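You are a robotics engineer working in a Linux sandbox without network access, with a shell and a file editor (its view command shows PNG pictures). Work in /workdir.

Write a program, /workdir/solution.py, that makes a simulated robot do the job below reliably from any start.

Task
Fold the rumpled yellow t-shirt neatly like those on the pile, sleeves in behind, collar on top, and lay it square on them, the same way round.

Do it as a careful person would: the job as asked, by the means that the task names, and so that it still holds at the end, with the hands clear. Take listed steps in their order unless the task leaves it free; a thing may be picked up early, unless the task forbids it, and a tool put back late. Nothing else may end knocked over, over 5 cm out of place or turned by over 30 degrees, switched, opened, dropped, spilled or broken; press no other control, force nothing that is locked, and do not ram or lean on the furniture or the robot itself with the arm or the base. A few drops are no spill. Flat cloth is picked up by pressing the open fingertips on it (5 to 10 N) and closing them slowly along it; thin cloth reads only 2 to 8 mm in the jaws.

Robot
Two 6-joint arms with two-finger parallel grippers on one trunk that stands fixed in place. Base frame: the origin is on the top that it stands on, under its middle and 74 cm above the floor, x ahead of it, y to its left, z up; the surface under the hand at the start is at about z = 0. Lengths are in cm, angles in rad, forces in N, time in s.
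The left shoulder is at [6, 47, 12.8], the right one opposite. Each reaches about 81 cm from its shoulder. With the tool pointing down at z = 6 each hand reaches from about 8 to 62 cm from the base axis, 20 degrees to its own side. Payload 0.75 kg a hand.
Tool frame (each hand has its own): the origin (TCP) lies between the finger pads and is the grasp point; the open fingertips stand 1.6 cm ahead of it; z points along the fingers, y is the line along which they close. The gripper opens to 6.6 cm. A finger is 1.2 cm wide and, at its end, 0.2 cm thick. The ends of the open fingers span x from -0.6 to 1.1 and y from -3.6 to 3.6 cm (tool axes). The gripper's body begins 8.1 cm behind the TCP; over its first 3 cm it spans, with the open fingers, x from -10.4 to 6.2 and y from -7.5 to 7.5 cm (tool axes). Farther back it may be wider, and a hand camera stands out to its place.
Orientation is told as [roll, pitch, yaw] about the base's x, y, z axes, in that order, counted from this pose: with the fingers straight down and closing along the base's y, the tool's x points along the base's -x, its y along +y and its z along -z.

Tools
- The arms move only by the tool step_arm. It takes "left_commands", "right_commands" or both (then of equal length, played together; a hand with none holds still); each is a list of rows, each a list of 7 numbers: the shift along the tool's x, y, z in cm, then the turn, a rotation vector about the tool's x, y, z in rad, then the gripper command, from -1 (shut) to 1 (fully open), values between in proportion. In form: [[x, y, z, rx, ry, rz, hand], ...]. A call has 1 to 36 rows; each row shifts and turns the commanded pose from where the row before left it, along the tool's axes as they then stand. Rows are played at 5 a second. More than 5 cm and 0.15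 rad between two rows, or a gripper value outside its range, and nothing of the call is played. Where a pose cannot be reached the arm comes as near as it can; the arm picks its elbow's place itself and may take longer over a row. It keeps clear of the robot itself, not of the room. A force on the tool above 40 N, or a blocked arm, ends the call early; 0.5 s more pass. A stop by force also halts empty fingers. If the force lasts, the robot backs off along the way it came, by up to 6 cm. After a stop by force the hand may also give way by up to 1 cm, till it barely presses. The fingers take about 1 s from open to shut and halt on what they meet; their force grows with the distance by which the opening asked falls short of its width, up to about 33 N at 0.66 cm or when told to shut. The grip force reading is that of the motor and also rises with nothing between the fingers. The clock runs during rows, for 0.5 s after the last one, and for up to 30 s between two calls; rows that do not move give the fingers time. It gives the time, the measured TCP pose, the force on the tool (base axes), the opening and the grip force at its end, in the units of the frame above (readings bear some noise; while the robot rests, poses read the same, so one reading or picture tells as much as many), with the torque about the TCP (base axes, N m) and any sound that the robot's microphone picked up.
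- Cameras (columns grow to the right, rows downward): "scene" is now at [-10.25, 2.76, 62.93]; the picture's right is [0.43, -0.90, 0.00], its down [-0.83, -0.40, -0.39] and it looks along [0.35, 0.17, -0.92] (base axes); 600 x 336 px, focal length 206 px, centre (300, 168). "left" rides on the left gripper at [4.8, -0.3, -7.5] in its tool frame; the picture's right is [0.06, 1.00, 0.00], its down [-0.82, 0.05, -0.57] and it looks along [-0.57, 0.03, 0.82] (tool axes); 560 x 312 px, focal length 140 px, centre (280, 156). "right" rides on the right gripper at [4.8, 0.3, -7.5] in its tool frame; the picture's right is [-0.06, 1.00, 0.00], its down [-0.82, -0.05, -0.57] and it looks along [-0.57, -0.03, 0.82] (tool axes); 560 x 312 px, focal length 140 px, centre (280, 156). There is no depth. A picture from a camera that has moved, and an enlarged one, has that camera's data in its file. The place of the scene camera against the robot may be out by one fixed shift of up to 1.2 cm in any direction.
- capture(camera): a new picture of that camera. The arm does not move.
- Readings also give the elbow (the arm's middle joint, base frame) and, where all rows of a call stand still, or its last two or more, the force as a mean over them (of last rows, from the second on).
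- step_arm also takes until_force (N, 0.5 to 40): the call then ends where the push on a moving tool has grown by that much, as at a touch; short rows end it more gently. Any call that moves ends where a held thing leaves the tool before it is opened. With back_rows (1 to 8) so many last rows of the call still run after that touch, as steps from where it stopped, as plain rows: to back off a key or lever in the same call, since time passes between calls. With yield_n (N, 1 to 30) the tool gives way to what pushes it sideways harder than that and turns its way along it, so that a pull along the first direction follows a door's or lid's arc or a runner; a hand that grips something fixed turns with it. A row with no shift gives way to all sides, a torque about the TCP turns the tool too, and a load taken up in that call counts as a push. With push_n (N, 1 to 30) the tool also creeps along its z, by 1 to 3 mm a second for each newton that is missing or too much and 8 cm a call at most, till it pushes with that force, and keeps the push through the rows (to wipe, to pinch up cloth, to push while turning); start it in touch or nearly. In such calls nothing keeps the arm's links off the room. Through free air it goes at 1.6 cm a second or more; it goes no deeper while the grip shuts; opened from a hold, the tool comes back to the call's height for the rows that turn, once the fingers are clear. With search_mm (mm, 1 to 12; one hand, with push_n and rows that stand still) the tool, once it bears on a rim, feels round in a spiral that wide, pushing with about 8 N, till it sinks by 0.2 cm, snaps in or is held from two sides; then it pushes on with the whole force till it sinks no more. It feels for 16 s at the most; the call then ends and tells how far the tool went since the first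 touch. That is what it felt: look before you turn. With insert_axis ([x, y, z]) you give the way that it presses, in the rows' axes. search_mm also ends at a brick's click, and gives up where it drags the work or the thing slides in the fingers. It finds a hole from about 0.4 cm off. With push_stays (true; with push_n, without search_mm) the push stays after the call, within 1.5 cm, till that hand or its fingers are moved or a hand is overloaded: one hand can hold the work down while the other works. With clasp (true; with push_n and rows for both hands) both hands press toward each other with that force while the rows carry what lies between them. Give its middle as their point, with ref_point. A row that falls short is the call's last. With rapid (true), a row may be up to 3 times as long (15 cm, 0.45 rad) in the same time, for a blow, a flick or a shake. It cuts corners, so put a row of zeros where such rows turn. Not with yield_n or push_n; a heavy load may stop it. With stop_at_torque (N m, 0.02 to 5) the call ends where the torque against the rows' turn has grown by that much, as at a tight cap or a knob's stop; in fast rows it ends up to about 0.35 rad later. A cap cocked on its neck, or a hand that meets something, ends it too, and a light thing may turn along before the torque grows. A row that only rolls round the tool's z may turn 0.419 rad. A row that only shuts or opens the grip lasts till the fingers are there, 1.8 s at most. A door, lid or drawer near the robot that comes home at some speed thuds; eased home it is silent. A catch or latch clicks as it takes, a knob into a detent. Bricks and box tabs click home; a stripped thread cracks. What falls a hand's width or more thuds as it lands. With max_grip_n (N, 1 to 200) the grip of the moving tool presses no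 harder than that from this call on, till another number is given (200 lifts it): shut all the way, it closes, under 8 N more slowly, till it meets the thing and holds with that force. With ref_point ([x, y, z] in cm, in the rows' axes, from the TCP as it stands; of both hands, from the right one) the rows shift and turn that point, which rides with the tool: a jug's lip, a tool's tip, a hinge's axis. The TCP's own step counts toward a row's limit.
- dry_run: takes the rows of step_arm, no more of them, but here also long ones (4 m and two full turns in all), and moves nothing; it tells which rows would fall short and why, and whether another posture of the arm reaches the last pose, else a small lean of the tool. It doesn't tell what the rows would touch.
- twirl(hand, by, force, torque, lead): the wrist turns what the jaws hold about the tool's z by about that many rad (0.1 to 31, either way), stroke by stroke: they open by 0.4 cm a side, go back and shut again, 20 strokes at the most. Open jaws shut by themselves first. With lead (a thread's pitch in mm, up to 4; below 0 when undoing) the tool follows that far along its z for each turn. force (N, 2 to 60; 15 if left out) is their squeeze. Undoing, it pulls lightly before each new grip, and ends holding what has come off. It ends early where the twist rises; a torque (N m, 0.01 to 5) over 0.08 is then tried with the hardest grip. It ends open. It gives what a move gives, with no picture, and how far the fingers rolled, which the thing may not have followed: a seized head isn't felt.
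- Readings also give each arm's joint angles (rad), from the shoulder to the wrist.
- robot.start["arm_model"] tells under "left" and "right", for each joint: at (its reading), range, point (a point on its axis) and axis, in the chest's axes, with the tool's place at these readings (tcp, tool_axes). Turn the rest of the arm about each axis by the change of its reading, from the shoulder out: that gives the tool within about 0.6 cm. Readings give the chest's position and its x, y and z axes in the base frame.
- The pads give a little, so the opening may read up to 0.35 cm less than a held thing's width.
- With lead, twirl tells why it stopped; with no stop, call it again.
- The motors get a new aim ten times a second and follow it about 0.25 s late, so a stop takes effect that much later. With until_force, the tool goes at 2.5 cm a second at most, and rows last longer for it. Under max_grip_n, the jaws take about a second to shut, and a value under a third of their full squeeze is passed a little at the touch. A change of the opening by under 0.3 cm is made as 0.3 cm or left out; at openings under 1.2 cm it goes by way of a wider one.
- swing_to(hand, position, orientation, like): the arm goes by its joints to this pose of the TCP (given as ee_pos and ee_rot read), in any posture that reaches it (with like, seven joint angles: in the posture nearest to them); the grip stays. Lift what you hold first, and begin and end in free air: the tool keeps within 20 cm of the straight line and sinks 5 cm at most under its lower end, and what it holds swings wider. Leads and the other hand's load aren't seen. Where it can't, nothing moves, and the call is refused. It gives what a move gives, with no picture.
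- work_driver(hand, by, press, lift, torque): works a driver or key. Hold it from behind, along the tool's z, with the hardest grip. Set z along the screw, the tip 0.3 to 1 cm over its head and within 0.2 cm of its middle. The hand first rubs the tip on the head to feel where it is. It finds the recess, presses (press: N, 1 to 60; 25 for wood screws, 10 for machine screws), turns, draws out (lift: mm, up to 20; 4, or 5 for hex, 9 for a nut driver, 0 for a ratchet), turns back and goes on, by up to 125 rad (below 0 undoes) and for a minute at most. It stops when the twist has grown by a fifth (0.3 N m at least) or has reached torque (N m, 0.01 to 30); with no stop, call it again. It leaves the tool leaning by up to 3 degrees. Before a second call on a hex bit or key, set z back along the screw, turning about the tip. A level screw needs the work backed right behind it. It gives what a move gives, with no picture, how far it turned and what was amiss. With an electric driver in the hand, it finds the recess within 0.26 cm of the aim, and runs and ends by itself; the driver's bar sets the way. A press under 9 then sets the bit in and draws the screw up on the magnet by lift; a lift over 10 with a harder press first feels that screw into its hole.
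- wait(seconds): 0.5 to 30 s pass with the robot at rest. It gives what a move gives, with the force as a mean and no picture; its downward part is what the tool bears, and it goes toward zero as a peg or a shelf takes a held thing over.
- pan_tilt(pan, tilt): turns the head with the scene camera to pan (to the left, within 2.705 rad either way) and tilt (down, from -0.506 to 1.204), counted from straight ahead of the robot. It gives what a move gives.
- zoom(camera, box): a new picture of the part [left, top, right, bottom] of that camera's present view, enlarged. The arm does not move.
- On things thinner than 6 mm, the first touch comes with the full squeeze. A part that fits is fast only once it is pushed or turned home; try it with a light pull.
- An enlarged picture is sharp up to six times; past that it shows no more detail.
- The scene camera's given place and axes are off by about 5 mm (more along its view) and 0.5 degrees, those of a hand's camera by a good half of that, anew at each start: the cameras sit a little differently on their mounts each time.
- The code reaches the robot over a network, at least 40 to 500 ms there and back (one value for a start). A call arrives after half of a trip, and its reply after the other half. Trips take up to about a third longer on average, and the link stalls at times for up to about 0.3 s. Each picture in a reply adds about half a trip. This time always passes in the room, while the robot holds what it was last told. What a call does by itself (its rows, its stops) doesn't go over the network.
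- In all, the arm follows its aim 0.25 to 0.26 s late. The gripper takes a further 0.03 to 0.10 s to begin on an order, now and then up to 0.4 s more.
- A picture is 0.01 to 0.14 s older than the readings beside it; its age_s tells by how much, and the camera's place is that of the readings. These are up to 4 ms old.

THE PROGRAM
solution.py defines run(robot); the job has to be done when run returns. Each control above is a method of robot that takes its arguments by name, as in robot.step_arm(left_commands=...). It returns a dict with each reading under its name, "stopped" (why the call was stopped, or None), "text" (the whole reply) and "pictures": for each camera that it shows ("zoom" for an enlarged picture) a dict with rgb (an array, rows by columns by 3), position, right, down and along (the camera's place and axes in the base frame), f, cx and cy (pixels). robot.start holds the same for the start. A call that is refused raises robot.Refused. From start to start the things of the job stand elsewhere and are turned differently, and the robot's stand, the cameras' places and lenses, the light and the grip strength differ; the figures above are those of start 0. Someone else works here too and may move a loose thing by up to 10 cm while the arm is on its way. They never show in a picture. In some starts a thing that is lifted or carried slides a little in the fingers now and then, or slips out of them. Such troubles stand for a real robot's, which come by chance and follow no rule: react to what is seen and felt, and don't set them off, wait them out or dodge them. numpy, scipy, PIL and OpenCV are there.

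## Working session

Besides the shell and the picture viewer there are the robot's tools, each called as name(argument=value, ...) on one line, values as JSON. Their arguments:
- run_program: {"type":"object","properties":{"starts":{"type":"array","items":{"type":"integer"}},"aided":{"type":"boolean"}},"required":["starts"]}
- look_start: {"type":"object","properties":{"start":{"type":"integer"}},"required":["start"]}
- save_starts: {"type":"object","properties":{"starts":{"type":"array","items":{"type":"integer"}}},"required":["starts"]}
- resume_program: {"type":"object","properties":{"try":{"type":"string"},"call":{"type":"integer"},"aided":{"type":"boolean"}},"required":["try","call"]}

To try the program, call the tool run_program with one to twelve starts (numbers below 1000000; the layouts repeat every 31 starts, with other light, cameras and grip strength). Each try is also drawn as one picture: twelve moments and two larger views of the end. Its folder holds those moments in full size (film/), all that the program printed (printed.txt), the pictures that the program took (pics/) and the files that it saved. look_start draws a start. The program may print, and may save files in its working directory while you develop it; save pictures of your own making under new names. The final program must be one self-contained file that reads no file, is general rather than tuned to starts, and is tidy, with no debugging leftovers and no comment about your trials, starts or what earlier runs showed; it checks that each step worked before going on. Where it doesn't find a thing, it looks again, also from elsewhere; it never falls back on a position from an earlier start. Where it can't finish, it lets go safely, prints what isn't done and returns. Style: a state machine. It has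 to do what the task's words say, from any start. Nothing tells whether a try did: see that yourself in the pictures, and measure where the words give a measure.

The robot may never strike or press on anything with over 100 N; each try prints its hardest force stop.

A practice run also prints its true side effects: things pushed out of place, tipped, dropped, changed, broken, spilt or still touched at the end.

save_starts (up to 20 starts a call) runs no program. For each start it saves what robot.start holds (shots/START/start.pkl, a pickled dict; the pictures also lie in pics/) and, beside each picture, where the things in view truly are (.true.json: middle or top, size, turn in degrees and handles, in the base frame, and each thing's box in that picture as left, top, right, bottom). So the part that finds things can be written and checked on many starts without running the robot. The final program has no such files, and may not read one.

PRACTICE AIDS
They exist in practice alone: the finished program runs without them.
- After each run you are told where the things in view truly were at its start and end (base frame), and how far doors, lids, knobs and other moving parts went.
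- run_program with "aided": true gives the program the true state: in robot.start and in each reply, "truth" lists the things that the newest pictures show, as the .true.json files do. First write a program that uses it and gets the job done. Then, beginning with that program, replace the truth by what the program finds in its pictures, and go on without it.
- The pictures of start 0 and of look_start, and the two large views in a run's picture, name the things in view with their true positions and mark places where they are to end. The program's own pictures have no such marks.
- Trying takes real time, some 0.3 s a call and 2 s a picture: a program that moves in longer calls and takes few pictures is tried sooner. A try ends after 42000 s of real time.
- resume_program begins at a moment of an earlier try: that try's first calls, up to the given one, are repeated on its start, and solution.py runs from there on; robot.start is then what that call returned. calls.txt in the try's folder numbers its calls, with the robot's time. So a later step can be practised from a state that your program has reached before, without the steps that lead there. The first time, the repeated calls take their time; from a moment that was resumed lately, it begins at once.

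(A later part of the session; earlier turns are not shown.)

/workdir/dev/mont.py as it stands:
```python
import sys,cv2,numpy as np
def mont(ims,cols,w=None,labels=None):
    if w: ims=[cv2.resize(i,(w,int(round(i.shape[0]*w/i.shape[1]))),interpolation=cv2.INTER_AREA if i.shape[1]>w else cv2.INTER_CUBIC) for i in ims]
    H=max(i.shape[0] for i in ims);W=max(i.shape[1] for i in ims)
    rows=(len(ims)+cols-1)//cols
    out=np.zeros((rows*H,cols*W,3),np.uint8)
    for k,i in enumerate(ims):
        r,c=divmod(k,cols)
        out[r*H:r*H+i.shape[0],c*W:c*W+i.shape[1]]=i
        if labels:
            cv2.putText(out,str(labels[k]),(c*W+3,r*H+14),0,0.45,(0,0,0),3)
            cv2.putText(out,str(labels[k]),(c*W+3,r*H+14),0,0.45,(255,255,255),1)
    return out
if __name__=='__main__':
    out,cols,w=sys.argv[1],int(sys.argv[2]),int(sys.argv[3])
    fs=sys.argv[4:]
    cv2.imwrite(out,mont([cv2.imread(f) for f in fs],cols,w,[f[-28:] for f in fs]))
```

```bash
cd /workdir && cat src/i_job.py
```

```text
# ---------------------------------------------------------------- the job

class State(enum.Enum):
    CALIBRATE = "calibrate"
    ASSESS = "assess"
    SHAKE_OUT = "shake_out"
    LAY_BY_SHOULDERS = "lay_by_shoulders"
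    LAY_BY_HEM = "lay_by_hem"
    FOLD_FIRST_SIDE = "fold_first_side"
    FOLD_SECOND_SIDE = "fold_second_side"
    FOLD_IN_HALF = "fold_in_half"
    LAY_ON_PILE = "lay_on_pile"
    CHECK_PILE = "check_pile"
    RECOVER = "recover"
    DONE = "done"
    GIVE_UP = "give_up"


class Job:
    """The state machine: each state is a method that returns the next one."""

    TIME_LIMIT, MOST_SETBACKS, WORST_PLAN = 600.0, 12, 80.0
    HEAD_POSES = ((Eyes.PAN, Eyes.TILT), (0.6, 1.15), (-0.6, 1.15), (0.0, 0.85))
    THICKNESS = {State.FOLD_SECOND_SIDE: 0.8, State.FOLD_IN_HALF: 1.3, State.LAY_ON_PILE: 1.3}
    FOLDING = (State.FOLD_SECOND_SIDE, State.FOLD_IN_HALF, State.LAY_ON_PILE)
    FOLD_OPENING, FOLD_MARGIN, STRETCH, SLACK = 3.2, (-0.6, 0.5), 1.4, 0.6
    RELEASE, SWEEP = 1.5, 3.0
    HALF_OPENING, HALF_INSET, HEM_SHORT = 4.0, 2.0, 0.3
    PACKET_OPENING, PACKET_INSET, PACKET_GRIP = 4.5, 2.2, 0.5

    def __init__(self, robot):
        self.robot = robot
        self.arms = Arms(robot)
        self.hands = Hands(self.arms)
        self.eyes = Eyes(robot)
        self.survey = self.sight = None
        self.collar = self.hem = self.trunk = self.laid_in = None
        self.folded, self.sides_to_fold = (), ()
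        self.last_move = None
        self.shakes = self.lays = self.refolds = self.setbacks = 0

    def run(self):
        state = State.CALIBRATE
        while state not in (State.DONE, State.GIVE_UP):
            try:
                state = getattr(self, state.value)()
            except (Setback, self.robot.Refused) as setback:
                print(f"{state.value}: {setback}")
                state = self._after(setback, state)
        getattr(self, state.value)()

    def _after(self, setback, state):
        """A shirt that lies out of the hands' reach is laid elsewhere; after other setbacks they are freed first."""
        self.setbacks += 1
        if self.setbacks > self.MOST_SETBACKS:
            return State.GIVE_UP
        if not isinstance(setback, OutOfReach) or state is State.SHAKE_OUT or any(map(self.arms.holds_cloth, SIDES)):
            return State.RECOVER
        self.sides_to_fold = (1, -1)
        return State.FOLD_FIRST_SIDE if state in self.FOLDING[:2] else State.SHAKE_OUT

    # ---- looking

    def calibrate(self):
        """Finds how the scene camera sits by looking at the shut fingertips."""
        eyes, sightings = self.eyes, []
        eyes.turn_head()
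        self.hands.go(Hands.REST, dict.fromkeys(SIDES, 0.0))
        backdrop = eyes.capture()
        for x, y, tilt in ((18, 28, 0.6), (45, 25, 0.1)):
            self.hands.go({side: outward(side, (x, y * SIGN[side], 11), tilt) for side in SIDES})
            for side in SIDES:
                tip, axes = self.arms.pose(side)
                picture = eyes.enlarge(tip, 7)
                pixel = fingertip_pixel(View(picture), backdrop, tip, axes)
                if pixel is not None:
                    sightings.append((picture, tip, pixel))
        if len(sightings) > 1:
            eyes.correction = camera_correction(sightings)[0]
        eyes.calibrated = True
        return State.ASSESS

    def look(self, height):
        """Finds the pile, the table and the shirt, turning the head elsewhere for what does not show."""
        eyes = self.eyes
        self.hands.park()
        self.sight = None
        for index, head in enumerate(self.HEAD_POSES):
            if index:
                eyes.turn_head(*head)
            eyes.capture()
            eyes.find_pile()
            if eyes.pile is not None:
                if self.survey is None or eyes.pile.shift_from(self.survey.pile) > 2:
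                    eyes.table = Table(eyes.overview)
                    self.survey = Survey(eyes)
                self.sight = eyes.find_shirt(height)
            if self.sight is not None:
                break
        if index:
            eyes.turn_head()
            eyes.capture()
        if eyes.pile is None:
            raise Setback("the pile is nowhere to be seen")

    def assess(self):
        """Looks at how the shirt lies and chooses the next move."""
        self.look(self.THICKNESS.get(self.last_move, CLOTH_HEIGHT))
        if self.sight is None:
            raise Setback("the shirt is nowhere to be seen")
        state = None
        if self.folded:
            state = self._judge_packet() if self.last_move in self.FOLDING[1:] else None
            state = state or self._judge_folds()
        if state is None:
            self.folded = ()
            state = self._judge_spread()
        return State.GIVE_UP if self.arms.reading["time"] > self.TIME_LIMIT and state not in self.FOLDING else state

    def _judge_spread(self):
        sight, silhouette = self.sight, self.sight.silhouette
        self.collar = sight.collar_above_print(10)
        if self.collar is not None:
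            self.trunk = trunk = sight.trunk(self.collar)
            self.sides_to_fold = [way for way, side in trunk.sides.items() if side.seen]
            faults = [(LENGTH - trunk.length) / 2.4, (2 * HALF_WIDTH - trunk.width(-31)) / 4.2,
                      abs(trunk.frame.local(sight.print_middle)[0]) / 2.0, sight.wrinkles(trunk) / 32]
            faults += [edge.roughness / 0.8 for edge in (trunk.hem, *trunk.sides.values())]
            if trunk.hem.seen and self.sides_to_fold and max(faults) < 1 + 0.4 * max(self.lays - 2, 0):
                return State.FOLD_FIRST_SIDE
        elif silhouette.area > 550:
            self.collar = self._find_collar()
        hems = likely_hems(silhouette)
        if self.last_move in (State.LAY_BY_SHOULDERS, State.LAY_BY_HEM):
            expected = self.laid_in.world((0, -LENGTH))
            hems = [(doubt - 5 * (np.linalg.norm(frame.origin - expected) < 9), frame, width) for doubt, frame, width in hems]
        self.hem = min(hems, key=lambda hem: hem[0], default=None)
        hem_shows = self.hem is not None and self.hem[0] < 3.5
        if self.lays >= 5 or not (hem_shows or self.collar is not None):
            return State.SHAKE_OUT
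        by_hem = self.collar is None or (self.last_move is State.LAY_BY_SHOULDERS and self.lays >= 2 and hem_shows)
        return State.LAY_BY_HEM if by_hem else State.LAY_BY_SHOULDERS

    def _find_collar(self):
        """The collar of a shirt whose print does not show; a poorer likeness will do where the last move should have put it."""
        expected = []
        if self.last_move is State.SHAKE_OUT:
            expected = [self.laid_in.world(DIAGONAL.local((0, 0)) * (way, 1)) for way in (1, -1)]
        for error, collar in self.sight.collars():
            if error < (0.38 if any(np.linalg.norm(collar.origin - spot) < 8 for spot in expected) else 0.26):
                return collar
        return None

    def _judge_folds(self):
        """The next move for a shirt that has been folded, or None if it has to be spread out again."""
        neck = self.sight.neck(self.laid_in.angle)
        if neck is None:
            return None
        self.trunk = trunk = self.sight.trunk(neck, self.folded)
        open_sides = [way for way in (1, -1) if way not in self.folded]
        if trunk.length < 40 or trunk.hem.roughness > 1.2 or self.sight.wrinkles(trunk) > 45 + 15 * self.refolds or any(
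                trunk.sides[way].roughness > 0.9 or abs(trunk.sides[way].slope) > 0.16 for way in open_sides):
            return None
        faults = {way: max(abs(trunk.reach(way, -5) - CREASE) / 2.1, abs(trunk.sides[way].slope) / 0.085,
                           trunk.sides[way].bulge / 1.3) for way in self.folded}
        worst = max(faults.values())
        if not open_sides:
            worst = max(worst, abs(trunk.width(-10) - 2 * CREASE) / 2.1, (trunk.width(-40) - trunk.width(-5)) / 2.4,
                        abs(trunk.reach(1, -5) - trunk.reach(-1, -5)) / 3.8)
        if worst < 1 + 0.2 * self.refolds:
            return State.FOLD_SECOND_SIDE if open_sides else State.FOLD_IN_HALF
        self.refolds += 1
        self.sides_to_fold = open_sides or [min(faults, key=faults.get)]
        return State.FOLD_FIRST_SIDE

    def _judge_packet(self):
        """The last move if the shirt lies folded in half and fit for the pile, else None."""
        if self.sight.print_middle is None:
            return None
        self.trunk = trunk = self.sight.trunk(Frame(self.sight.print_middle, self.laid_in.angle).moved((0, PRINT_DEPTH)), self.folded)
        faults = [abs(trunk.top + trunk.length - 2 * Pile.HALF_SIZE[1]) / 2.6, abs(trunk.hem.slope) / 0.15]
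        faults += [abs(trunk.width(v) - 2 * CREASE) / 2.6 for v in (-4, -18)]
        faults += [side.bulge / 1.4 for side in trunk.sides.values()]
        return State.LAY_ON_PILE if max(faults) < 1 + 0.2 * self.refolds else None

    # ---- spreading the shirt out

    def _cheapest(self, options):
        """The plan, and what goes with it, of the least awkward option: a cost, the arguments of a plan and more."""
        total, best = math.inf, None
        for cost, arguments, *more in sorted(options, key=cost_of):
            if cost < total:
                plan = Plan(self.eyes.pile, *arguments)
                if cost + plan.cost < total and plan.cost < self.WORST_PLAN:
                    total, best = cost + plan.cost, (plan, *more)
        if best is None:
            raise OutOfReach("the hands cannot work there")
        return best

    def shake_out(self):
        """Hangs the shirt from a corner, takes its lowest corner too and lays it out between the two."""
        self.last_move, self.lays = State.SHAKE_OUT, 0
        self.shakes += 1
        first, trail = self._draw_trail()
        self.eyes.capture()
        sight = self.eyes.find_shirt()
        if sight is None:
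            raise Setback("the trailing shirt does not show")
        cloth = sight.silhouette.grid.points()[sight.silhouette.mask]
        tip = cloth[trail.local(cloth)[:, 1].argmin()]
        inwards = unit(cloth[np.linalg.norm(cloth - tip, axis=1) < 4].mean(0) - tip)
        pinch = Pinch(tip + 2.0 * inwards, heading(inwards) + QUARTER, strictness=1)
        span = min(np.linalg.norm(self.arms.place(first) - pinch.point) + 4, 51)
        second, options = OTHER[first], []
        for way in (1, -1):
            spots = across((way * span / 2, 0), first)
            cost, frame = self.survey.diagonal(first, way)
            legs = hang_and_lay({first: self.arms.aim[first][0], second: pinch.point},
                                {side: frame.world(spot) for side, spot in spots.items()}, frame.v, DIAGONAL_SLOPE)
            options.append((cost, ({first: self.arms.aim[first], second: pinch}, legs, 0.3), frame))
        plan, self.laid_in = self._cheapest(options)
        self.hands.pinch({second: plan.starts[second]}, 3.2)
        self.hands.carry(plan.legs[0], 4.0, rest=3)
        self.hands.carry(plan.legs[1], 3.5)
        self.hands.let_go(SIDES)
        return State.ASSESS

    def _draw_trail(self):
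        """Lifts the shirt by a corner that stands out and draws it over the table; tells the hand and where."""
        silhouette = self.sight.silhouette
        tips = sorted(tips_of(silhouette), key=lambda tip: 0.1 * tip[2] - np.linalg.norm(silhouette.outline[tip[0]] - silhouette.centre))
        if not tips:
            raise Setback("no corner of the shirt shows")
        index, inwards, _ = tips[max(self.shakes - 2, 0) % min(3, len(tips))]
        pinch = Pinch(silhouette.outline[index] + 2.3 * inwards, heading(inwards) + QUARTER, 0.4, 0.7)
        options = []
        for side in SIDES:
            cost, frame = self.survey.trail(side)
            lay = lay_points(frame.origin, frame.v, TRAIL_SLOPE)
            lift = np.array([at_height(pinch.point, 14), at_height((3 * pinch.point + lay[0]) / 4, 38), lay[0]])
            plan = {side: pinch}, [{side: lift}, {side: lay[1:]}], 0.1
            options.append((cost + 4 * (SIGN[side] * self.eyes.pile.frame.origin[1] > 0), plan, side, frame))
        plan, side, frame = self._cheapest(options)
        self.hands.pinch(plan.starts, 4.0)
        self.hands.carry(plan.legs[0], 4.5, rest=3)
        self.hands.carry(plan.legs[1], 4.0)
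        return side, frame

    def lay_by_shoulders(self):
        """Hangs the shirt from its shoulders and lays it down face up."""
        face_up = self.sight.area_of(self.sight.print, self.collar, (0, -14), (8, 9)) > 2
        pinches = []
        for way in (1, -1):
            seam, inwards = np.array([way * 12.5, -2.8]), unit([-way * 0.45, -1])
            edge = self.collar.local(self.sight.silhouette.nearest_edge(self.collar.world(seam)))
            edge = edge if np.linalg.norm(edge - seam) < 2 else seam
            pinches.append(Pinch(self.collar.world(edge + 1.8 * inwards),
                                 self.collar.angle - QUARTER + heading(inwards), strictness=2))
        return self._lay_sheet(State.LAY_BY_SHOULDERS, pinches, face_up)

    def lay_by_hem(self):
        """Hangs the shirt from the corners of its hem and lays it down face up."""
        _, frame, width = self.hem
        face_up = self.sight.area_of(self.sight.print, frame, (0, LENGTH - PRINT_DEPTH), (9, 9)) > 10
        pinches = [Pinch(frame.world((way * (width / 2 - 2.3), 1.7)), frame.angle, strictness=3) for way in (1, -1)]
        return self._lay_sheet(State.LAY_BY_HEM, pinches, face_up)

    def _lay_sheet(self, move, pinches, face_up):
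        """Lifts the shirt by two pinches, the first on its right as it lies, and draws it out over the table."""
        spot, way = (SHOULDER_SPOT, 1) if move is State.LAY_BY_SHOULDERS else (CORNER_SPOT, -1)
        options = []
        for hand in SIDES:
            starts = dict(zip((hand, OTHER[hand]), pinches if face_up else pinches[::-1]))
            points = {side: pinch.point for side, pinch in starts.items()}
            cost, frame = self.survey.sheet(spot, hand)
            cost += pair_cost({side: point[:2] for side, point in points.items()})
            ends = {side: frame.world(end) for side, end in across(spot, hand).items()}
            options.append((cost, (starts, hang_and_lay(points, ends, way * frame.v, SHEET_SLOPE), 0.7), frame))
        plan, frame = self._cheapest(options)
        self.hands.pinch(plan.starts, 3.2)
        self.last_move, self.laid_in, self.lays = move, frame, self.lays + 1
        self.hands.carry(plan.legs[0], 4.0, rest=3)
        self.hands.carry(plan.legs[1], 3.5)
        if face_up:
            self.hands.set_down(0.3)
            self.hands.spread_and_let_go(SIDES, 3.5)
        else:
            self.hands.let_go(SIDES, 3.2)
        return State.ASSESS

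    # ---- folding

    def _crease_ends(self, way, top, hem):
        """Where to pinch a crease that lies so far out at the shoulder and at the hem, in the trunk's frame."""
        shoulder = np.clip(self.trunk.top_at(way * top) - 2.0, TOP_PINCH - 1.5, TOP_PINCH + 0.8)
        return np.array([way * top, shoulder]), np.array([way * hem, self.trunk.hem.at(way * hem) + 2.0])

    def fold_first_side(self):
        """Hangs the shirt from the crease of one side and lays it down over that side and its sleeve."""
        trunk, options = self.trunk, []
        for (way, top_hand), (cost, frame) in self.survey.strips.items():
            if way not in self.sides_to_fold:
                continue
            if way in self.folded:
                top, hem = self._crease_ends(way, trunk.reach(way, -5) - 1.2, trunk.reach(way, -40) - 1.2)
            else:
                top, hem = self._crease_ends(way, CREASE + self.FOLD_MARGIN[0], CREASE + self.FOLD_MARGIN[0])
            points = {top_hand: trunk.frame.world(top), OTHER[top_hand]: trunk.frame.world(hem)}
            spots = fold_spots(way, top_hand)
            spots[top_hand][1] += self.STRETCH / 2
            spots[OTHER[top_hand]][1] = spots[top_hand][1] - max(np.linalg.norm(top - hem), 36.5) - self.STRETCH
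            pinches = {side: Pinch(point, trunk.frame.angle + QUARTER, strictness=8) for side, point in points.items()}
            legs = hang_and_lay({side: pinch.point for side, pinch in pinches.items()},
                                {side: frame.world(spot) for side, spot in spots.items()}, way * frame.u, FIRST_FOLD_SLOPE)
            options.append((cost + pair_cost(points), (pinches, legs, 3.0), way, frame))
        plan, way, frame = self._cheapest(options)
        self.hands.pinch(plan.starts, self.FOLD_OPENING, layers=2)
        self.last_move, self.folded, self.laid_in = State.FOLD_FIRST_SIDE, (way,), frame
        self.hands.carry(plan.legs[0], 3.5, rest=3)
        self.hands.lay(plan.legs[1], 2.8)
        self.hands.let_go(SIDES, self.RELEASE, self.SWEEP * way * frame.u)
        return State.ASSESS

    def fold_second_side(self):
        """Lifts the other crease just so far that its side swings under, and sets it down again."""
        trunk, first = self.trunk, self.folded[0]
        way, frame = -first, self.trunk.frame
        top = (3 * CREASE - trunk.reach(first, -5)) / 2
        hem = top - 0.3 + np.clip(trunk.reach(first, -5) - trunk.reach(first, -40), -2, 2)
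        ends = self._crease_ends(way, top + self.FOLD_MARGIN[1], hem + self.FOLD_MARGIN[1])
        shifts = [np.array([-way * self.SLACK, end * 0.4 * self.STRETCH]) for end in (1, -1)]
        options = []
        for spots, shift in zip(both_ways(*ends), both_ways(*shifts)):
            points = {side: frame.world(spot) for side, spot in spots.items()}
            pinches = {side: Pinch(point, frame.angle + QUARTER, strictness=8) for side, point in points.items()}
            legs = [{side: lay_points(frame.world(spots[side] + shift[side]), way * frame.u, profile) for side in SIDES}
                    for profile in (SECOND_FOLD_RISE, SECOND_FOLD_SLOPE)]
            options.append((pair_cost(points), (pinches, legs, 3.0)))
        plan, = self._cheapest(options)
        self.hands.pinch(plan.starts, self.FOLD_OPENING, layers=2)
        self.last_move, self.folded, self.laid_in = State.FOLD_SECOND_SIDE, (first, way), frame
        self.hands.carry(plan.legs[0], 2.8, rest=2)
        self.hands.lay(plan.legs[1], 2.5)
        self.hands.let_go(SIDES, self.RELEASE, self.SWEEP * way * frame.u)
        return State.ASSESS

    def _edge_spots(self, level, inset):
        """Spots just inside the folded shirt's two creases, shared out between the hands as the pile needs it."""
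        return {side: np.array([way * (self.trunk.reach(way, level) - inset), level]) for side, way in self.survey.edge_of.items()}

    def fold_in_half(self):
        """Lifts the strip's middle and draws it over the hem, so that the hem's half rolls under the collar's."""
        trunk, frame = self.trunk, self.trunk.frame
        spots = self._edge_spots((trunk.top - trunk.length - self.HEM_SHORT) / 2, self.HALF_INSET)
        ends = {side: frame.world(spot + (0.3 * np.sign(spot[0]), -HALF_FOLD_TRAVEL)) for side, spot in spots.items()}
        legs = [{side: lay_points(ends[side], -frame.v, profile) for side in SIDES} for profile in (HALF_FOLD_RISE, HALF_FOLD_SLOPE)]
        pinches = {side: Pinch(frame.world(spot), frame.angle, 0.5, 12) for side, spot in spots.items()}
        plan, = self._cheapest([(0, (pinches, legs, 4.0))])
        self.hands.pinch(plan.starts, self.HALF_OPENING, layers=4)
        self.last_move, self.laid_in = State.FOLD_IN_HALF, frame
        self.hands.carry(plan.legs[0], 2.5)
        self.hands.lay(plan.legs[1], 2.8, exact=2)
        self.hands.let_go(SIDES, self.RELEASE + 0.7, -self.SWEEP * frame.v)
        return State.ASSESS

    def _packet_level(self):
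        """Where the middle of the fingers has to come down to catch the shoulders and the hem under them."""
        return -0.4 - self.PACKET_GRIP - self.PACKET_OPENING / 2

    def lay_on_pile(self):
        """Lifts the folded shirt by its shoulders and the hem under them and lays it on the pile."""
        trunk, frame, opening = self.trunk, self.trunk.frame, self.PACKET_OPENING
        level = self._packet_level()
        spots = self._edge_spots(level, self.PACKET_INSET)
        middle = np.array([trunk.reach(1, -10) - trunk.reach(-1, -10), trunk.top - trunk.length]) / 2
        held = {side: spot - middle + (0.2 * np.sign(spot[0]), -opening / 2) for side, spot in spots.items()}
        pinches = {side: Pinch(frame.world(spot), frame.angle, 0.8, 12) for side, spot in spots.items()}

        def legs_from(points):
            pile = self.eyes.pile.frame
            return hang_and_lay(points, {side: pile.world(spot) for side, spot in held.items()}, pile.v, PILE_SLOPE)

        plan, = self._cheapest([(0, (pinches, legs_from({side: pinch.point for side, pinch in pinches.items()}), 4.0))])
        self.hands.pinch(plan.starts, opening, layers=8)
        self.last_move, self.laid_in = State.LAY_ON_PILE, frame
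        self.hands.carry({side: poses[:4] for side, poses in plan.legs[0].items()}, 2.5)
        planned_for = self.eyes.pile
        self.eyes.capture()
        self.eyes.find_pile(0.35)
        if self.eyes.pile.shift_from(planned_for) > 2.0:
            plan = Plan(self.eyes.pile, dict(self.arms.aim), legs_from({side: self.arms.aim[side][0] for side in SIDES}), 4.0)
            self.hands.carry(plan.legs[0], 2.8, rest=3)
        else:
            self.eyes.pile = planned_for
            self.hands.carry({side: poses[4:] for side, poses in plan.legs[0].items()}, 2.8, rest=3)
        self.hands.lay(plan.legs[1], 2.2, exact=2)
        self._leave_on_pile()
        return State.CHECK_PILE

    def _leave_on_pile(self):
        self.hands.set_down(Pile.HEIGHT + 0.7)
        self.hands.spread_and_let_go(SIDES, self.PACKET_OPENING, self.PACKET_OPENING / 2 * self.eyes.pile.frame.v)

    def check_pile(self):
        self.hands.park()
        return State.DONE

    # ---- ending

    def _free_hands(self):
        """Sets down what hangs from the hands, opens them and takes them to their rest."""
        arms = self.arms
        arms.resync()
        holding = [side for side in SIDES if arms.holds_cloth(side) and arms.place(side)[2] > 17]
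        spot = self.survey.floor.middle if self.survey is not None else None
        keeper = min(holding, key=lambda side: reach_cost(side, spot), default=None)
        for side in sorted(SIDES, key=lambda side: side == keeper):
            if side == keeper:
                with contextlib.suppress(Setback):
                    self.hands.go({side: outward(side, at_height(spot, max(arms.place(side)[2], 30)), 0.5)})
                    arms.move({side: [(at_height(spot, 9), None)]})
                arms.resync()
            self.hands.withdraw(side)

    def recover(self):
        self._free_hands()
        return State.ASSESS if self.eyes.calibrated else State.CALIBRATE

    def done(self):
        print("The shirt lies folded on the pile.")

    def give_up(self):
        try:
            if any(self.arms.holds_cloth(side) for side in SIDES):
                self._free_hands()
        except (Setback, self.robot.Refused) as setback:
            print(f"The hands could not be cleared: {setback}")
        print("Not done: the shirt does not lie neatly folded on the pile.")


def run(robot):
    Job(robot).run()
```

```bash
cd /workdir && cat dev/sheet.py; ls runs/015_start25 runs/015_start19; for s in 24 4 14 12 15 13; do echo "=== $s"; grep -v 'carry\|strips' runs/015_start$s/log.txt | cut -c1-230; done
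```

```text
import sys,glob,cv2,numpy as np,re
sys.path.insert(0,'/workdir/dev')
from mont import mont
# sheet.py run starts(comma) regex cols width
run,starts,pat,cols,w=sys.argv[1],sys.argv[2].split(','),sys.argv[3],int(sys.argv[4]),int(sys.argv[5])
ims=[];lab=[]
for s in starts:
    for f in sorted(glob.glob(f'/workdir/runs/{run}_start{s}/d[0-9]*.png')):
        n=f.split('/')[-1][1:-4]
        if re.search(pat,n): im=cv2.imread(f); ims.append(cv2.resize(im,(w,w),interpolation=cv2.INTER_AREA)); lab.append(f'{s}:{n}')
cv2.imwrite('/workdir/view/a.png',mont(ims,cols,None,lab)); print(len(ims))
runs/015_start19:
calls.txt
d01_look_shake_out.png
d02_look_lay_by_shoulders.png
d03_look_fold_first_side.png
d04_look_fold_second_side.png
d05_look_fold_in_half.png
d06_grip_left.png
d07_grip_right.png
d08_held.png
d09_held.png
d10_held.png
d11_look_lay_on_pile.png
d12_grip_left.png
d13_grip_right.png
d14_grip_left.png
d15_grip_right.png
d16_grip_left.png
d17_grip_right.png
d18_held.png
d19_held.png
d20_held_left.png
d21_held_right.png
d22_held.png
d23_held.png
d24_end.png
d25_setback.png
film
film.png
log.txt
pics
printed.txt
solution.py
times.txt

runs/015_start25:
calls.txt
d01_look_shake_out.png
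d02_look_lay_by_shoulders.png
d03_look_fold_first_side.png
d04_look_fold_second_side.png
d05_look_fold_in_half.png
d06_grip_left.png
d07_grip_right.png
d08_grip_left.png
d09_grip_right.png
d10_grip_left.png
d11_grip_right.png
d12_held.png
d13_held.png
d14_held.png
d15_look_lay_on_pile.png
d16_grip_left.png
d17_grip_right.png
d18_grip_left.png
d19_grip_right.png
d20_grip_left.png
d21_grip_right.png
d22_held.png
d23_held.png
d24_held_left.png
d25_held_right.png
d26_held.png
d27_held.png
d28_end.png
d29_side.png
film
film.png
log.txt
pics
printed.txt
solution.py
times.txt
=== 24
{'outer': 1.0, 'PACKET_OPENING': 5.0, 'roll': 0.12, 'sweep': (2.4, 3.0)}
[0] 0s/0 CALIBRATE
   cal [-0.4544, 0.1974, -0.147, -0.0037, -0.0016, 0.0017]
[12] 12s/46 look area 371 print 0 collar 0.31 hems []
[12] 12s/46 SHAKE_OUT
   plan [7.2, 9.4] 0.3 ['left', ([34.0, 17.0], 38)] {'l': [(-54, 0), (-54, 72), (-54, 12)]} 0.1s
     press l r=17 tilt=0 z3.3 F3>z0.2 F7>z0.1 F8 e[0.  0.2] W0.36 10s
   plan [6.9, 17.6] 0.6 [([39.0, 3.0], 150)] {'l': [(-54, 12), (-42, 72), (-42, 12)], 'r': [(55, 25), (66, 36), (66, 12)]} 0.3s
     press r r=62 tilt=25 z2.7 F2>z0.5 F10>z0.5 F10 e[-0.4  0.5] W0.36 9s
[35] 59s/2564 look area 641 print 0 collar 0.28 hems [21.5, 21.7]
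[35] 59s/2564 LAY_BY_SHOULDERS
   plan [5.4, 69.6] 1.5 [([29.0, 12.0], 172)] {'l': [(-41, 15), (-75, 72), (-75, 12)], 'r': [(80, 30), (47, 84), (47, 12)]} 0.3s
     press l r=37 tilt=15 z3.3 F2>z0.1 F7>z0.1 F11 e[-0.2 -0.5] W0.29>z0.1 F11 e[-0.2 -0.5] W0.29>z0.1 F10 e[-0.2 -0.5] W0.29>z0.1 F10 e[-0.2 -0.5] W0.29>z0.1 F11 e[-0.2 -0.5] W0.29>z0.1 F10 e[-0.2 -0.5] W0.29>z0.1 F10 e[-0.2 -0.5
     press r r=64 tilt=30 z3.0 F3>z-0.1 F10>z-0.2 F11 e[-0.6 -0. ] W0.00>z1.7 F-4>z2.9 F-5>z2.3 F1>z0.0 F3>z-0.1 F12>z-0.2 F13 e[-0.7  0.5] W0.00>z1.7 F-4>z2.8 F-4>z2.3 F2>z-0.0 F3>z-0.1 F12>z-0.2 F14 e[-0.7  0.6] W0.00 27s
   SETBACK [50] 86s/3976 l [34.8 24.3  0.1] w0.29 q[ 0.7  0.1  2.2  0.   0.5 -0.1] | r [44.4  4.4 -0.2] w0.00 q[ 0.8  0.9  1.   0.4  0.8 -0.8]
lay_by_shoulders: the fingers did not catch the cloth
[51] 86s/3992 RECOVER
[60] 98s/4328 look area 643 print 0 collar 0.31 hems [14.2, 19.5]
[60] 98s/4328 LAY_BY_SHOULDERS
   plan [5.4, 63.0] 1.5 [([29.0, 12.0], 172)] {'l': [(-41, 15), (-67, 72), (-67, 12)], 'r': [(81, 30), (45, 84), (45, 12)]} 0.3s
     press l r=36 tilt=15 z3.5 F2>z0.2 F8>z0.2 F8 e[-0.  -0.3] W0.25>z0.2 F8 e[-0.  -0.3] W0.25>z0.2 F9 e[-0.  -0.3] W0.25>z0.2 F8 e[-0.  -0.3] W0.25>z0.2 F10 e[-0.  -0.3] W0.25>z0.2 F7 e[-0.  -0.3] W0.25>z0.2 F8 e[-0.  -0.3] W0.2
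     press r r=64 tilt=30 z2.1 F2>z-0.2 F11>z-0.2 F12 e[-0.7 -0.1] W0.00>z2.1 F-2>z3.3 F-4>z1.6 F2>z-0.2 F4>z-0.2 F12>z-0.2 F13 e[-0.4  0.4] W0.00>z1.6 F-3>z2.5 F-4>z1.9 F2>z-0.1 F6>z-0.2 F15>z-0.2 F16 e[-0.5  0.3] W0.00 26s
   SETBACK [75] 124s/5832 l [34.3 23.9  0.2] w0.25 q[ 0.7  0.1  2.2 -0.   0.5 -0. ] | r [44.8  4.1 -0.2] w0.00 q[ 0.8  0.9  1.   0.4  0.9 -0.8]
lay_by_shoulders: the fingers did not catch the cloth
[76] 124s/5848 RECOVER
[85] 137s/6118 look area 646 print 0 collar 0.30 hems [14.5, 19.3]
[85] 137s/6118 GIVE_UP
Not done: the shirt does not lie neatly folded on the pile.
FINISHED [85] 137s/6118 setbacks 2
=== 4
{'HALF_FOLD_RISE': [(25.5, 4), (27, 10), (29, 17.5)], 'HALF_FOLD_SLOPE': [(24, 17.7), (18, 17), (12.5, 14), (7.5, 10), (3.2, 5.5), (0, 1.5)], 'PACKET_OPENING': 5.8}
[0] 0s/0 CALIBRATE
   cal [-0.8683, -0.3964, 0.4852, 0.0027, 0.0007, 0.0029]
   find_pile err 0.32 shift 0.0
[12] 11s/39 look area 359 print 0 collar 0.33 hems [53.9]
[12] 11s/39 SHAKE_OUT
   plan [14.4, 17.2] 0.3 ['left', ([30.0, 22.0], 45)] {'l': [(-50, 10), (-50, 72), (-50, 12)]} 0.1s
     press l r=47 tilt=10 z3.1 F2>z0.5 F11>z0.5 F10 e[-0.6 -0.5] W0.53 10s
   plan [14.2, 25.1] 0.5 [([41.0, 9.0], 150)] {'l': [(-50, 12), (-28, 60), (-28, 12)], 'r': [(62, 20), (84, 24), (84, 12)]} 0.3s
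     press r r=60 tilt=20 z2.2 F3>z0.6 F11>z0.5 F9 e[-0.1  0.1] W0.00>z2.1 F-4>z3.6 F-4>z1.7 F-0>z0.6 F7>z0.4 F9 e[-0.2  0.6] W0.23 17s
   find_pile err 0.32 shift 0.0
[40] 65s/3002 look area 965 print 18 collar 0.23 hems [11.7, 25.8]
[40] 65s/3002 LAY_BY_SHOULDERS
   plan [198.0, 17.4] 1.6 [([33.0, 12.0], 0)] {'r': [(70, 50), (50, 60), (50, 24)], 'l': [(-41, 15), (-61, 24), (-61, 12)]} 0.3s
     press r r=71 tilt=50 z2.7 F4>z1.2 F11>z1.1 F10 e[-0.2  0.3] W0.39 9s
     press l r=36 tilt=15 z3.5 F3>z0.5 F16>z0.5 F13 e[-0.1 -0.4] W0.46 9s
   TEXT 44 stopped in row 4 (right hand): the held thing left the tool; the commanded pose is now the measured one
   SETBACK [44] 76s/3387 l [37.2 32.8 11.7] w0.25 q[ 0.3 -0.1  2.   0.2  1.1 -0.5] | r [45.8 10.1 10.1] w0.00 q[ 0.9  0.7  1.1  0.7  0.5 -0.8]
lay_by_shoulders: a move was stopped: stopped in row 4 (right hand): the held thing left the tool; the commanded pose is now the measured one
[45] 76s/3401 RECOVER
   find_pile err 0.32 shift 0.0
[54] 87s/3577 look area 914 print 20 collar 0.40 hems [10.4, 81.6]
[54] 87s/3577 SHAKE_OUT
   plan [14.4, 17.2] 0.4 ['left', ([30.0, 22.0], 45)] {'l': [(-116, 20), (-86, 72), (-56, 12)]} 0.1s
     press l r=46 tilt=20 z3.2 F3>z2.2 F2>z0.5 F8>z0.4 F11 e[ 0.2 -0.1] W0.30 10s
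   plan [14.2, 25.1] 0.4 [([41.0, 9.0], 150)] {'l': [(-56, 12), (-29, 60), (-29, 12)], 'r': [(60, 10), (77, 24), (77, 12)]} 0.3s
     press r r=58 tilt=10 z2.3 F4>z0.4 F12>z0.4 F10 e[-0.2 -0.1] W0.28 9s
   find_pile err 0.31 shift 0.0
[78] 132s/5722 look area 855 print 0 collar 0.46 hems [17.1]
[78] 132s/5722 GIVE_UP
Not done: the shirt does not lie neatly folded on the pile.
FINISHED [78] 132s/5722 setbacks 1
=== 14
{'outer': 1.0, 'PACKET_OPENING': 5.0, 'roll': 0.12}
[0] 0s/0 CALIBRATE
   cal [-0.6422, -0.2845, 0.083, -0.0022, 0.0032, -0.0019]
[12] 11s/40 look area 360 print 0 collar 0.35 hems [54.8]
[12] 11s/41 SHAKE_OUT
   plan [7.2, 12.6] 0.3 ['left', ([34.0, 17.0], 38)] {'l': [(-55, 10), (-55, 72), (-55, 12)]} 0.1s
     press l r=51 tilt=10 z3.5 F2>z0.2 F6>z0.2 F10 e[-0.5 -0.5] W0.77 9s
   plan [7.0, 17.3] 0.5 [([33.0, 4.0], 158)] {'l': [(-55, 12), (-17, 48), (-17, 12)], 'r': [(38, 20), (76, 24), (76, 24)]} 0.2s
     press r r=60 tilt=20 z3.7 F3>z0.4 F9>z0.4 F11 e[-0.3  0.5] W0.48 8s
[35] 54s/2192 look area 963 print 2 collar 0.31 hems [5.8, 22.6]
[35] 54s/2192 LAY_BY_SHOULDERS
   plan [7.0, 94.6] 1.3 [([29.0, 8.0], 172)] {'l': [(-42, 10), (-73, 72), (-73, 12)], 'r': [(79, 25), (48, 84), (48, 12)]} 0.3s
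     press l r=29 tilt=10 z3.5 F2>z0.2 F14>z0.2 F12 e[-0.2 -0.5] W0.42 8s
     press r r=63 tilt=25 z3.8 F3>z0.4 F11>z0.4 F11 e[-0.6  0.5] W0.22 8s
[48] 81s/3277 look area 1178 print 0 collar 0.33 hems [7.3, 9.6]
[48] 81s/3277 LAY_BY_HEM
   plan [77.1, 7.8] 1.9 [([33.0, 6.0], 7)] {'r': [(74, 15), (77, 84), (77, 12)], 'l': [(-86, 15), (-63, 60), (-63, 12)]} 0.2s
     press r r=57 tilt=15 z3.5 F3>z0.4 F12>z0.4 F7 e[-0.6  0.5] W0.35 8s
     press l r=48 tilt=15 z3.2 F3>z0.2 F7>z0.2 F12 e[-0.5 -0.2] W0.72 8s
[60] 104s/4105 look area 1216 print 55 collar 0.21 hems [4.8, 7.0] | folded () len 38.0 top 1.0 hem(r 0.41 s -0.06) side-1(15.4..14.7 r 0.50 b 1.5) side1(16.6..14.2 r 0.19 b 0.5) print [ -0.5 -13.7] wr 81
[60] 104s/4105 LAY_BY_SHOULDERS
   plan [61.0, 6.7] 0.6 [([33.0, 8.0], 7)] {'r': [(65, 15), (62, 36), (62, 24)], 'l': [(-56, 15), (-59, 24), (-59, 12)]} 0.3s
     press r r=60 tilt=15 z3.4 F4>z0.3 F10>z0.3 F8 e[-0.6  0.5] W0.37 8s
     press l r=45 tilt=15 z3.5 F2>z0.2 F10>z0.2 F12 e[-0.2 -0.3] W0.38 8s
[74] 131s/5228 look area 1339 print 59 collar 0.32 hems [1.0, 17.5] | folded () len 42.7 top 1.3 hem(r 0.18 s -0.04) side-1(15.6..15.2 r 0.07 b 0.2) side1(16.1..15.1 r 0.09 b 0.3) print [ -0.4 -13.3] wr 64
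[74] 131s/5228 GIVE_UP
Not done: the shirt does not lie neatly folded on the pile.
FINISHED [74] 131s/5228 setbacks 0
=== 12
{'sweep': (2.4, 3.0), 'PACKET_OPENING': 3.6}
[0] 0s/0 CALIBRATE
   cal [0.7097, -0.7476, 0.2274, 0.0055, 0.0104, -0.0073]
[12] 12s/41 look area 361 print 0 collar 0.28 hems [53.5]
[12] 12s/41 SHAKE_OUT
   plan [7.2, 12.6] 0.3 ['left', ([34.0, 17.0], 38)] {'l': [(-66, 20), (-66, 72), (-56, 12)]} 0.1s
     press l r=40 tilt=20 z2.8 F3>z0.8 F12>z0.7 F9 e[-0.6 -0.2] W0.41 10s
   plan [7.0, 17.5] 0.5 [([33.0, 2.0], 158)] {'l': [(-56, 12), (-14, 48), (-14, 12)], 'r': [(49, 25), (81, 12), (81, 12)]} 0.3s
     press r r=61 tilt=25 z2.3 F3>z0.4 F8>z0.4 F12 e[-0.3  0.4] W0.59 9s
[35] 58s/2624 look area 938 print 12 collar 0.13 hems [12.1, 15.7]
[35] 58s/2624 LAY_BY_SHOULDERS
   plan [74.6, 7.4] 0.7 [([33.0, 6.0], 7)] {'r': [(92, 30), (70, 36), (70, 24)], 'l': [(-40, 15), (-62, 24), (-62, 12)]} 0.3s
     press r r=64 tilt=30 z2.9 F3>z0.0 F7>z0.0 F9 e[-0.5  0.6] W0.22 9s
     press l r=29 tilt=15 z3.2 F3>z0.5 F18>z0.5 F7 e[-0.  -0.1] W0.22 9s
[50] 87s/3803 look area 1292 print 59 collar 0.13 hems [4.9, 19.1] | folded () len 42.4 top 1.2 hem(r 0.26 s 0.04) side-1(15.6..13.6 r 0.07 b 0.2) side1(16.5..13.4 r 0.08 b 0.2) print [  1.1 -14.2] wr 88
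[50] 87s/3803 LAY_BY_SHOULDERS
   plan [73.9, 7.2] 0.6 [([33.0, 6.0], 7)] {'r': [(74, 25), (72, 36), (72, 24)], 'l': [(-57, 15), (-59, 24), (-59, 12)]} 0.3s
     press r r=62 tilt=25 z2.9 F3>z0.1 F7>z0.1 F10 e[-0.4  0.5] W0.48 8s
     press l r=50 tilt=15 z3.2 F2>z0.6 F13>z0.5 F12 e[-0.2 -0.6] W0.22 8s
[64] 115s/5039 look area 1300 print 59 collar 0.21 hems [3.1, 64.3] | folded () len 42.3 top 1.2 hem(r 0.23 s 0.04) side-1(17.3..13.8 r 0.06 b 0.1) side1(16.1..14.0 r 0.08 b 0.1) print [  1.2 -13.8] wr 99
[64] 115s/5039 LAY_BY_HEM
   plan [51.5, 7.9] 1.5 [([33.0, 6.0], 7)] {'r': [(98, 20), (97, 84), (97, 12)], 'l': [(-82, 20), (-83, 60), (-83, 12)]} 0.2s
     press r r=41 tilt=20 z2.9 F4>z0.4 F13>z0.3 F8 e[ 0.1 -0.1] W0.44 8s
     press l r=32 tilt=20 z2.7 F3>z0.6 F16>z0.6 F9 e[-0.1 -0.2] W0.22 8s
[78] 143s/6166 look area 1403 print 61 collar 0.17 hems [1.9, 8.3] | folded () len 42.9 top 1.1 hem(r 0.09 s 0.02) side-1(16.3..15.1 r 0.11 b 0.1) side1(15.9..15.2 r 0.16 b 0.3) print [  1.2 -14.7] wr 65
[78] 143s/6166 GIVE_UP
Not done: the shirt does not lie neatly folded on the pile.
FINISHED [78] 143s/6166 setbacks 0
=== 15
{'HALF_FOLD_RISE': [(25.5, 4), (27, 10), (29, 17.5)], 'HALF_FOLD_SLOPE': [(24, 17.7), (18, 17), (12.5, 14), (7.5, 10), (3.2, 5.5), (0, 1.5)], 'outer': 1.0, 'PACKET_OPENING': 5.0, 'roll': 0.12, 'sweep': (2.4, 3.0)}
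[0] 0s/0 CALIBRATE
   cal [-0.4175, -0.101, -0.0341, 0.0021, 0.0003, -0.0004]
[12] 16s/55 look area 366 print 0 collar 0.35 hems [53.9]
[12] 16s/55 SHAKE_OUT
   plan [7.6, 9.4] 0.3 ['left', ([34.0, 17.0], 38)] {'l': [(-50, 10), (-50, 72), (-50, 12)]} 0.1s
     press l r=50 tilt=10 z3.6 F3>z0.4 F10>z0.3 F13 e[-0.1 -0.6] W0.73 11s
   plan [7.3, 18.2] 0.6 [([39.0, 3.0], 150)] {'l': [(-50, 12), (-20, 60), (-20, 12)], 'r': [(53, 15), (83, 24), (83, 12)]} 0.3s
     press r r=58 tilt=15 z3.7 F3>z0.3 F10>z0.3 F9 e[ 0.7 -0.1] W0.35 10s
[35] 68s/2963 look area 1012 print 26 collar 0.10 hems [10.5, 20.9]
[35] 68s/2963 LAY_BY_SHOULDERS
   plan [116.4, 7.6] 1.1 [([35.0, 2.0], -30)] {'r': [(85, 40), (36, 60), (36, 12)], 'l': [(-36, 10), (-76, 24), (-76, 36)]} 0.3s
     press r r=66 tilt=40 z3.8 F3>z1.1 F11>z1.1 F10 e[-0.2  0.3] W0.35 10s
     press l r=36 tilt=10 z3.5 F3>z0.4 F15>z0.4 F10 e[-0.2 -0.4] W0.43 10s
[49] 100s/4260 look area 1300 print 57 collar 0.06 hems [0.7, 14.1] | folded () len 41.9 top 1.0 hem(r 0.17 s -0.06) side-1(14.8..15.0 r 0.08 b 0.2) side1(16.5..14.7 r 0.04 b 0.1) print [  0.2 -14.2] wr 42
[49] 100s/4260 LAY_BY_SHOULDERS
   plan [50.1, 7.4] 1.2 [([35.0, 2.0], -30)] {'r': [(37, 15), (34, 60), (34, 12)], 'l': [(-74, 35), (-77, 24), (-77, 36)]} 0.3s
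     press r r=47 tilt=15 z3.6 F4>z0.4 F10>z0.4 F11 e[-0.1  0.3] W0.41 10s
     press l r=65 tilt=35 z3.3 F3>z1.3 F12>z1.3 F12 e[ 0.  -0.8] W0.51 10s
[63] 133s/5771 look area 1290 print 60 collar 0.08 hems [1.1, 8.1] | folded () len 41.4 top 1.3 hem(r 0.21 s -0.03) side-1(17.5..14.5 r 0.14 b 0.3) side1(16.4..14.7 r 0.05 b 0.1) print [ -0.  -13.7] wr 23
[63] 133s/5771 GIVE_UP
Not done: the shirt does not lie neatly folded on the pile.
FINISHED [63] 133s/5771 setbacks 0
=== 13
{'outer': -0.3, 'PACKET_OPENING': 5.5}
[0] 0s/0 CALIBRATE
   cal [0.2386, -0.4301, 0.1888, 0.0021, 0.0053, 0.0059]
[12] 14s/60 look area 361 print 0 collar 0.33 hems [55.7]
[12] 14s/60 SHAKE_OUT
   plan [2.8, 9.2] 0.4 ['left', ([34.0, 17.0], 38)] {'l': [(-78, 20), (-78, 72), (-58, 12)]} 0.1s
     press l r=59 tilt=20 z3.3 F2>z0.7 F12>z0.7 F10 e[-0.6 -0.4] W0.70 11s
   plan [2.6, 14.4] 0.6 [([30.0, -1.0], -180)] {'l': [(-58, 12), (-26, 24), (-26, 12)], 'r': [(58, 20), (80, 24), (80, 12)]} 0.3s
     press r r=60 tilt=20 z3.4 F3>z0.1 F7>z0.1 F12 e[ 0.3 -0.1] W0.24 10s
[35] 65s/3024 look area 942 print 17 collar 0.07 hems [10.7, 19.2]
[35] 65s/3024 LAY_BY_SHOULDERS
   plan [22.7, 2.7] 0.9 [([31.0, 10.0], 0)] {'r': [(103, 20), (55, 48), (55, 24)], 'l': [(-19, 15), (-66, 24), (-66, 12)]} 0.2s
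     press r r=60 tilt=20 z3.7 F3>z0.1 F12>z0.1 F10 e[-0.5  0.1] W0.42 10s
     press l r=27 tilt=15 z3.6 F3>z0.4 F20>z0.4 F9 e[ 0.1 -0.1] W0.55 10s
[50] 96s/4203 look area 1336 print 61 collar 0.21 hems [0.8, 38.0] | folded () len 42.3 top 1.1 hem(r 0.11 s -0.02) side-1(16.5..14.8 r 0.06 b 0.2) side1(16.1..14.9 r 0.08 b 0.1) print [ -0. -14.] wr 58
[50] 96s/4203 LAY_BY_SHOULDERS
   plan [97.5, 2.8] 0.6 [([31.0, 10.0], 0)] {'r': [(67, 20), (66, 48), (66, 24)], 'l': [(-64, 15), (-66, 24), (-66, 12)]} 0.3s
     press r r=61 tilt=20 z3.6 F3>z0.2 F9>z0.2 F10 e[-0.2  0.5] W0.48 9s
     press l r=48 tilt=15 z3.4 F3>z0.4 F12>z0.4 F11 e[-0.4 -0.3] W0.40 9s
[64] 127s/5712 look area 1308 print 60 collar 0.14 hems [1.7, 14.7] | folded () len 41.6 top 1.1 hem(r 0.10 s -0.04) side-1(16.8..14.1 r 0.12 b 0.2) side1(18.1..13.8 r 0.13 b 0.1) print [  0.2 -13.1] wr 39
[64] 127s/5712 GIVE_UP
Not done: the shirt does not lie neatly folded on the pile.
FINISHED [64] 127s/5712 setbacks 0
```

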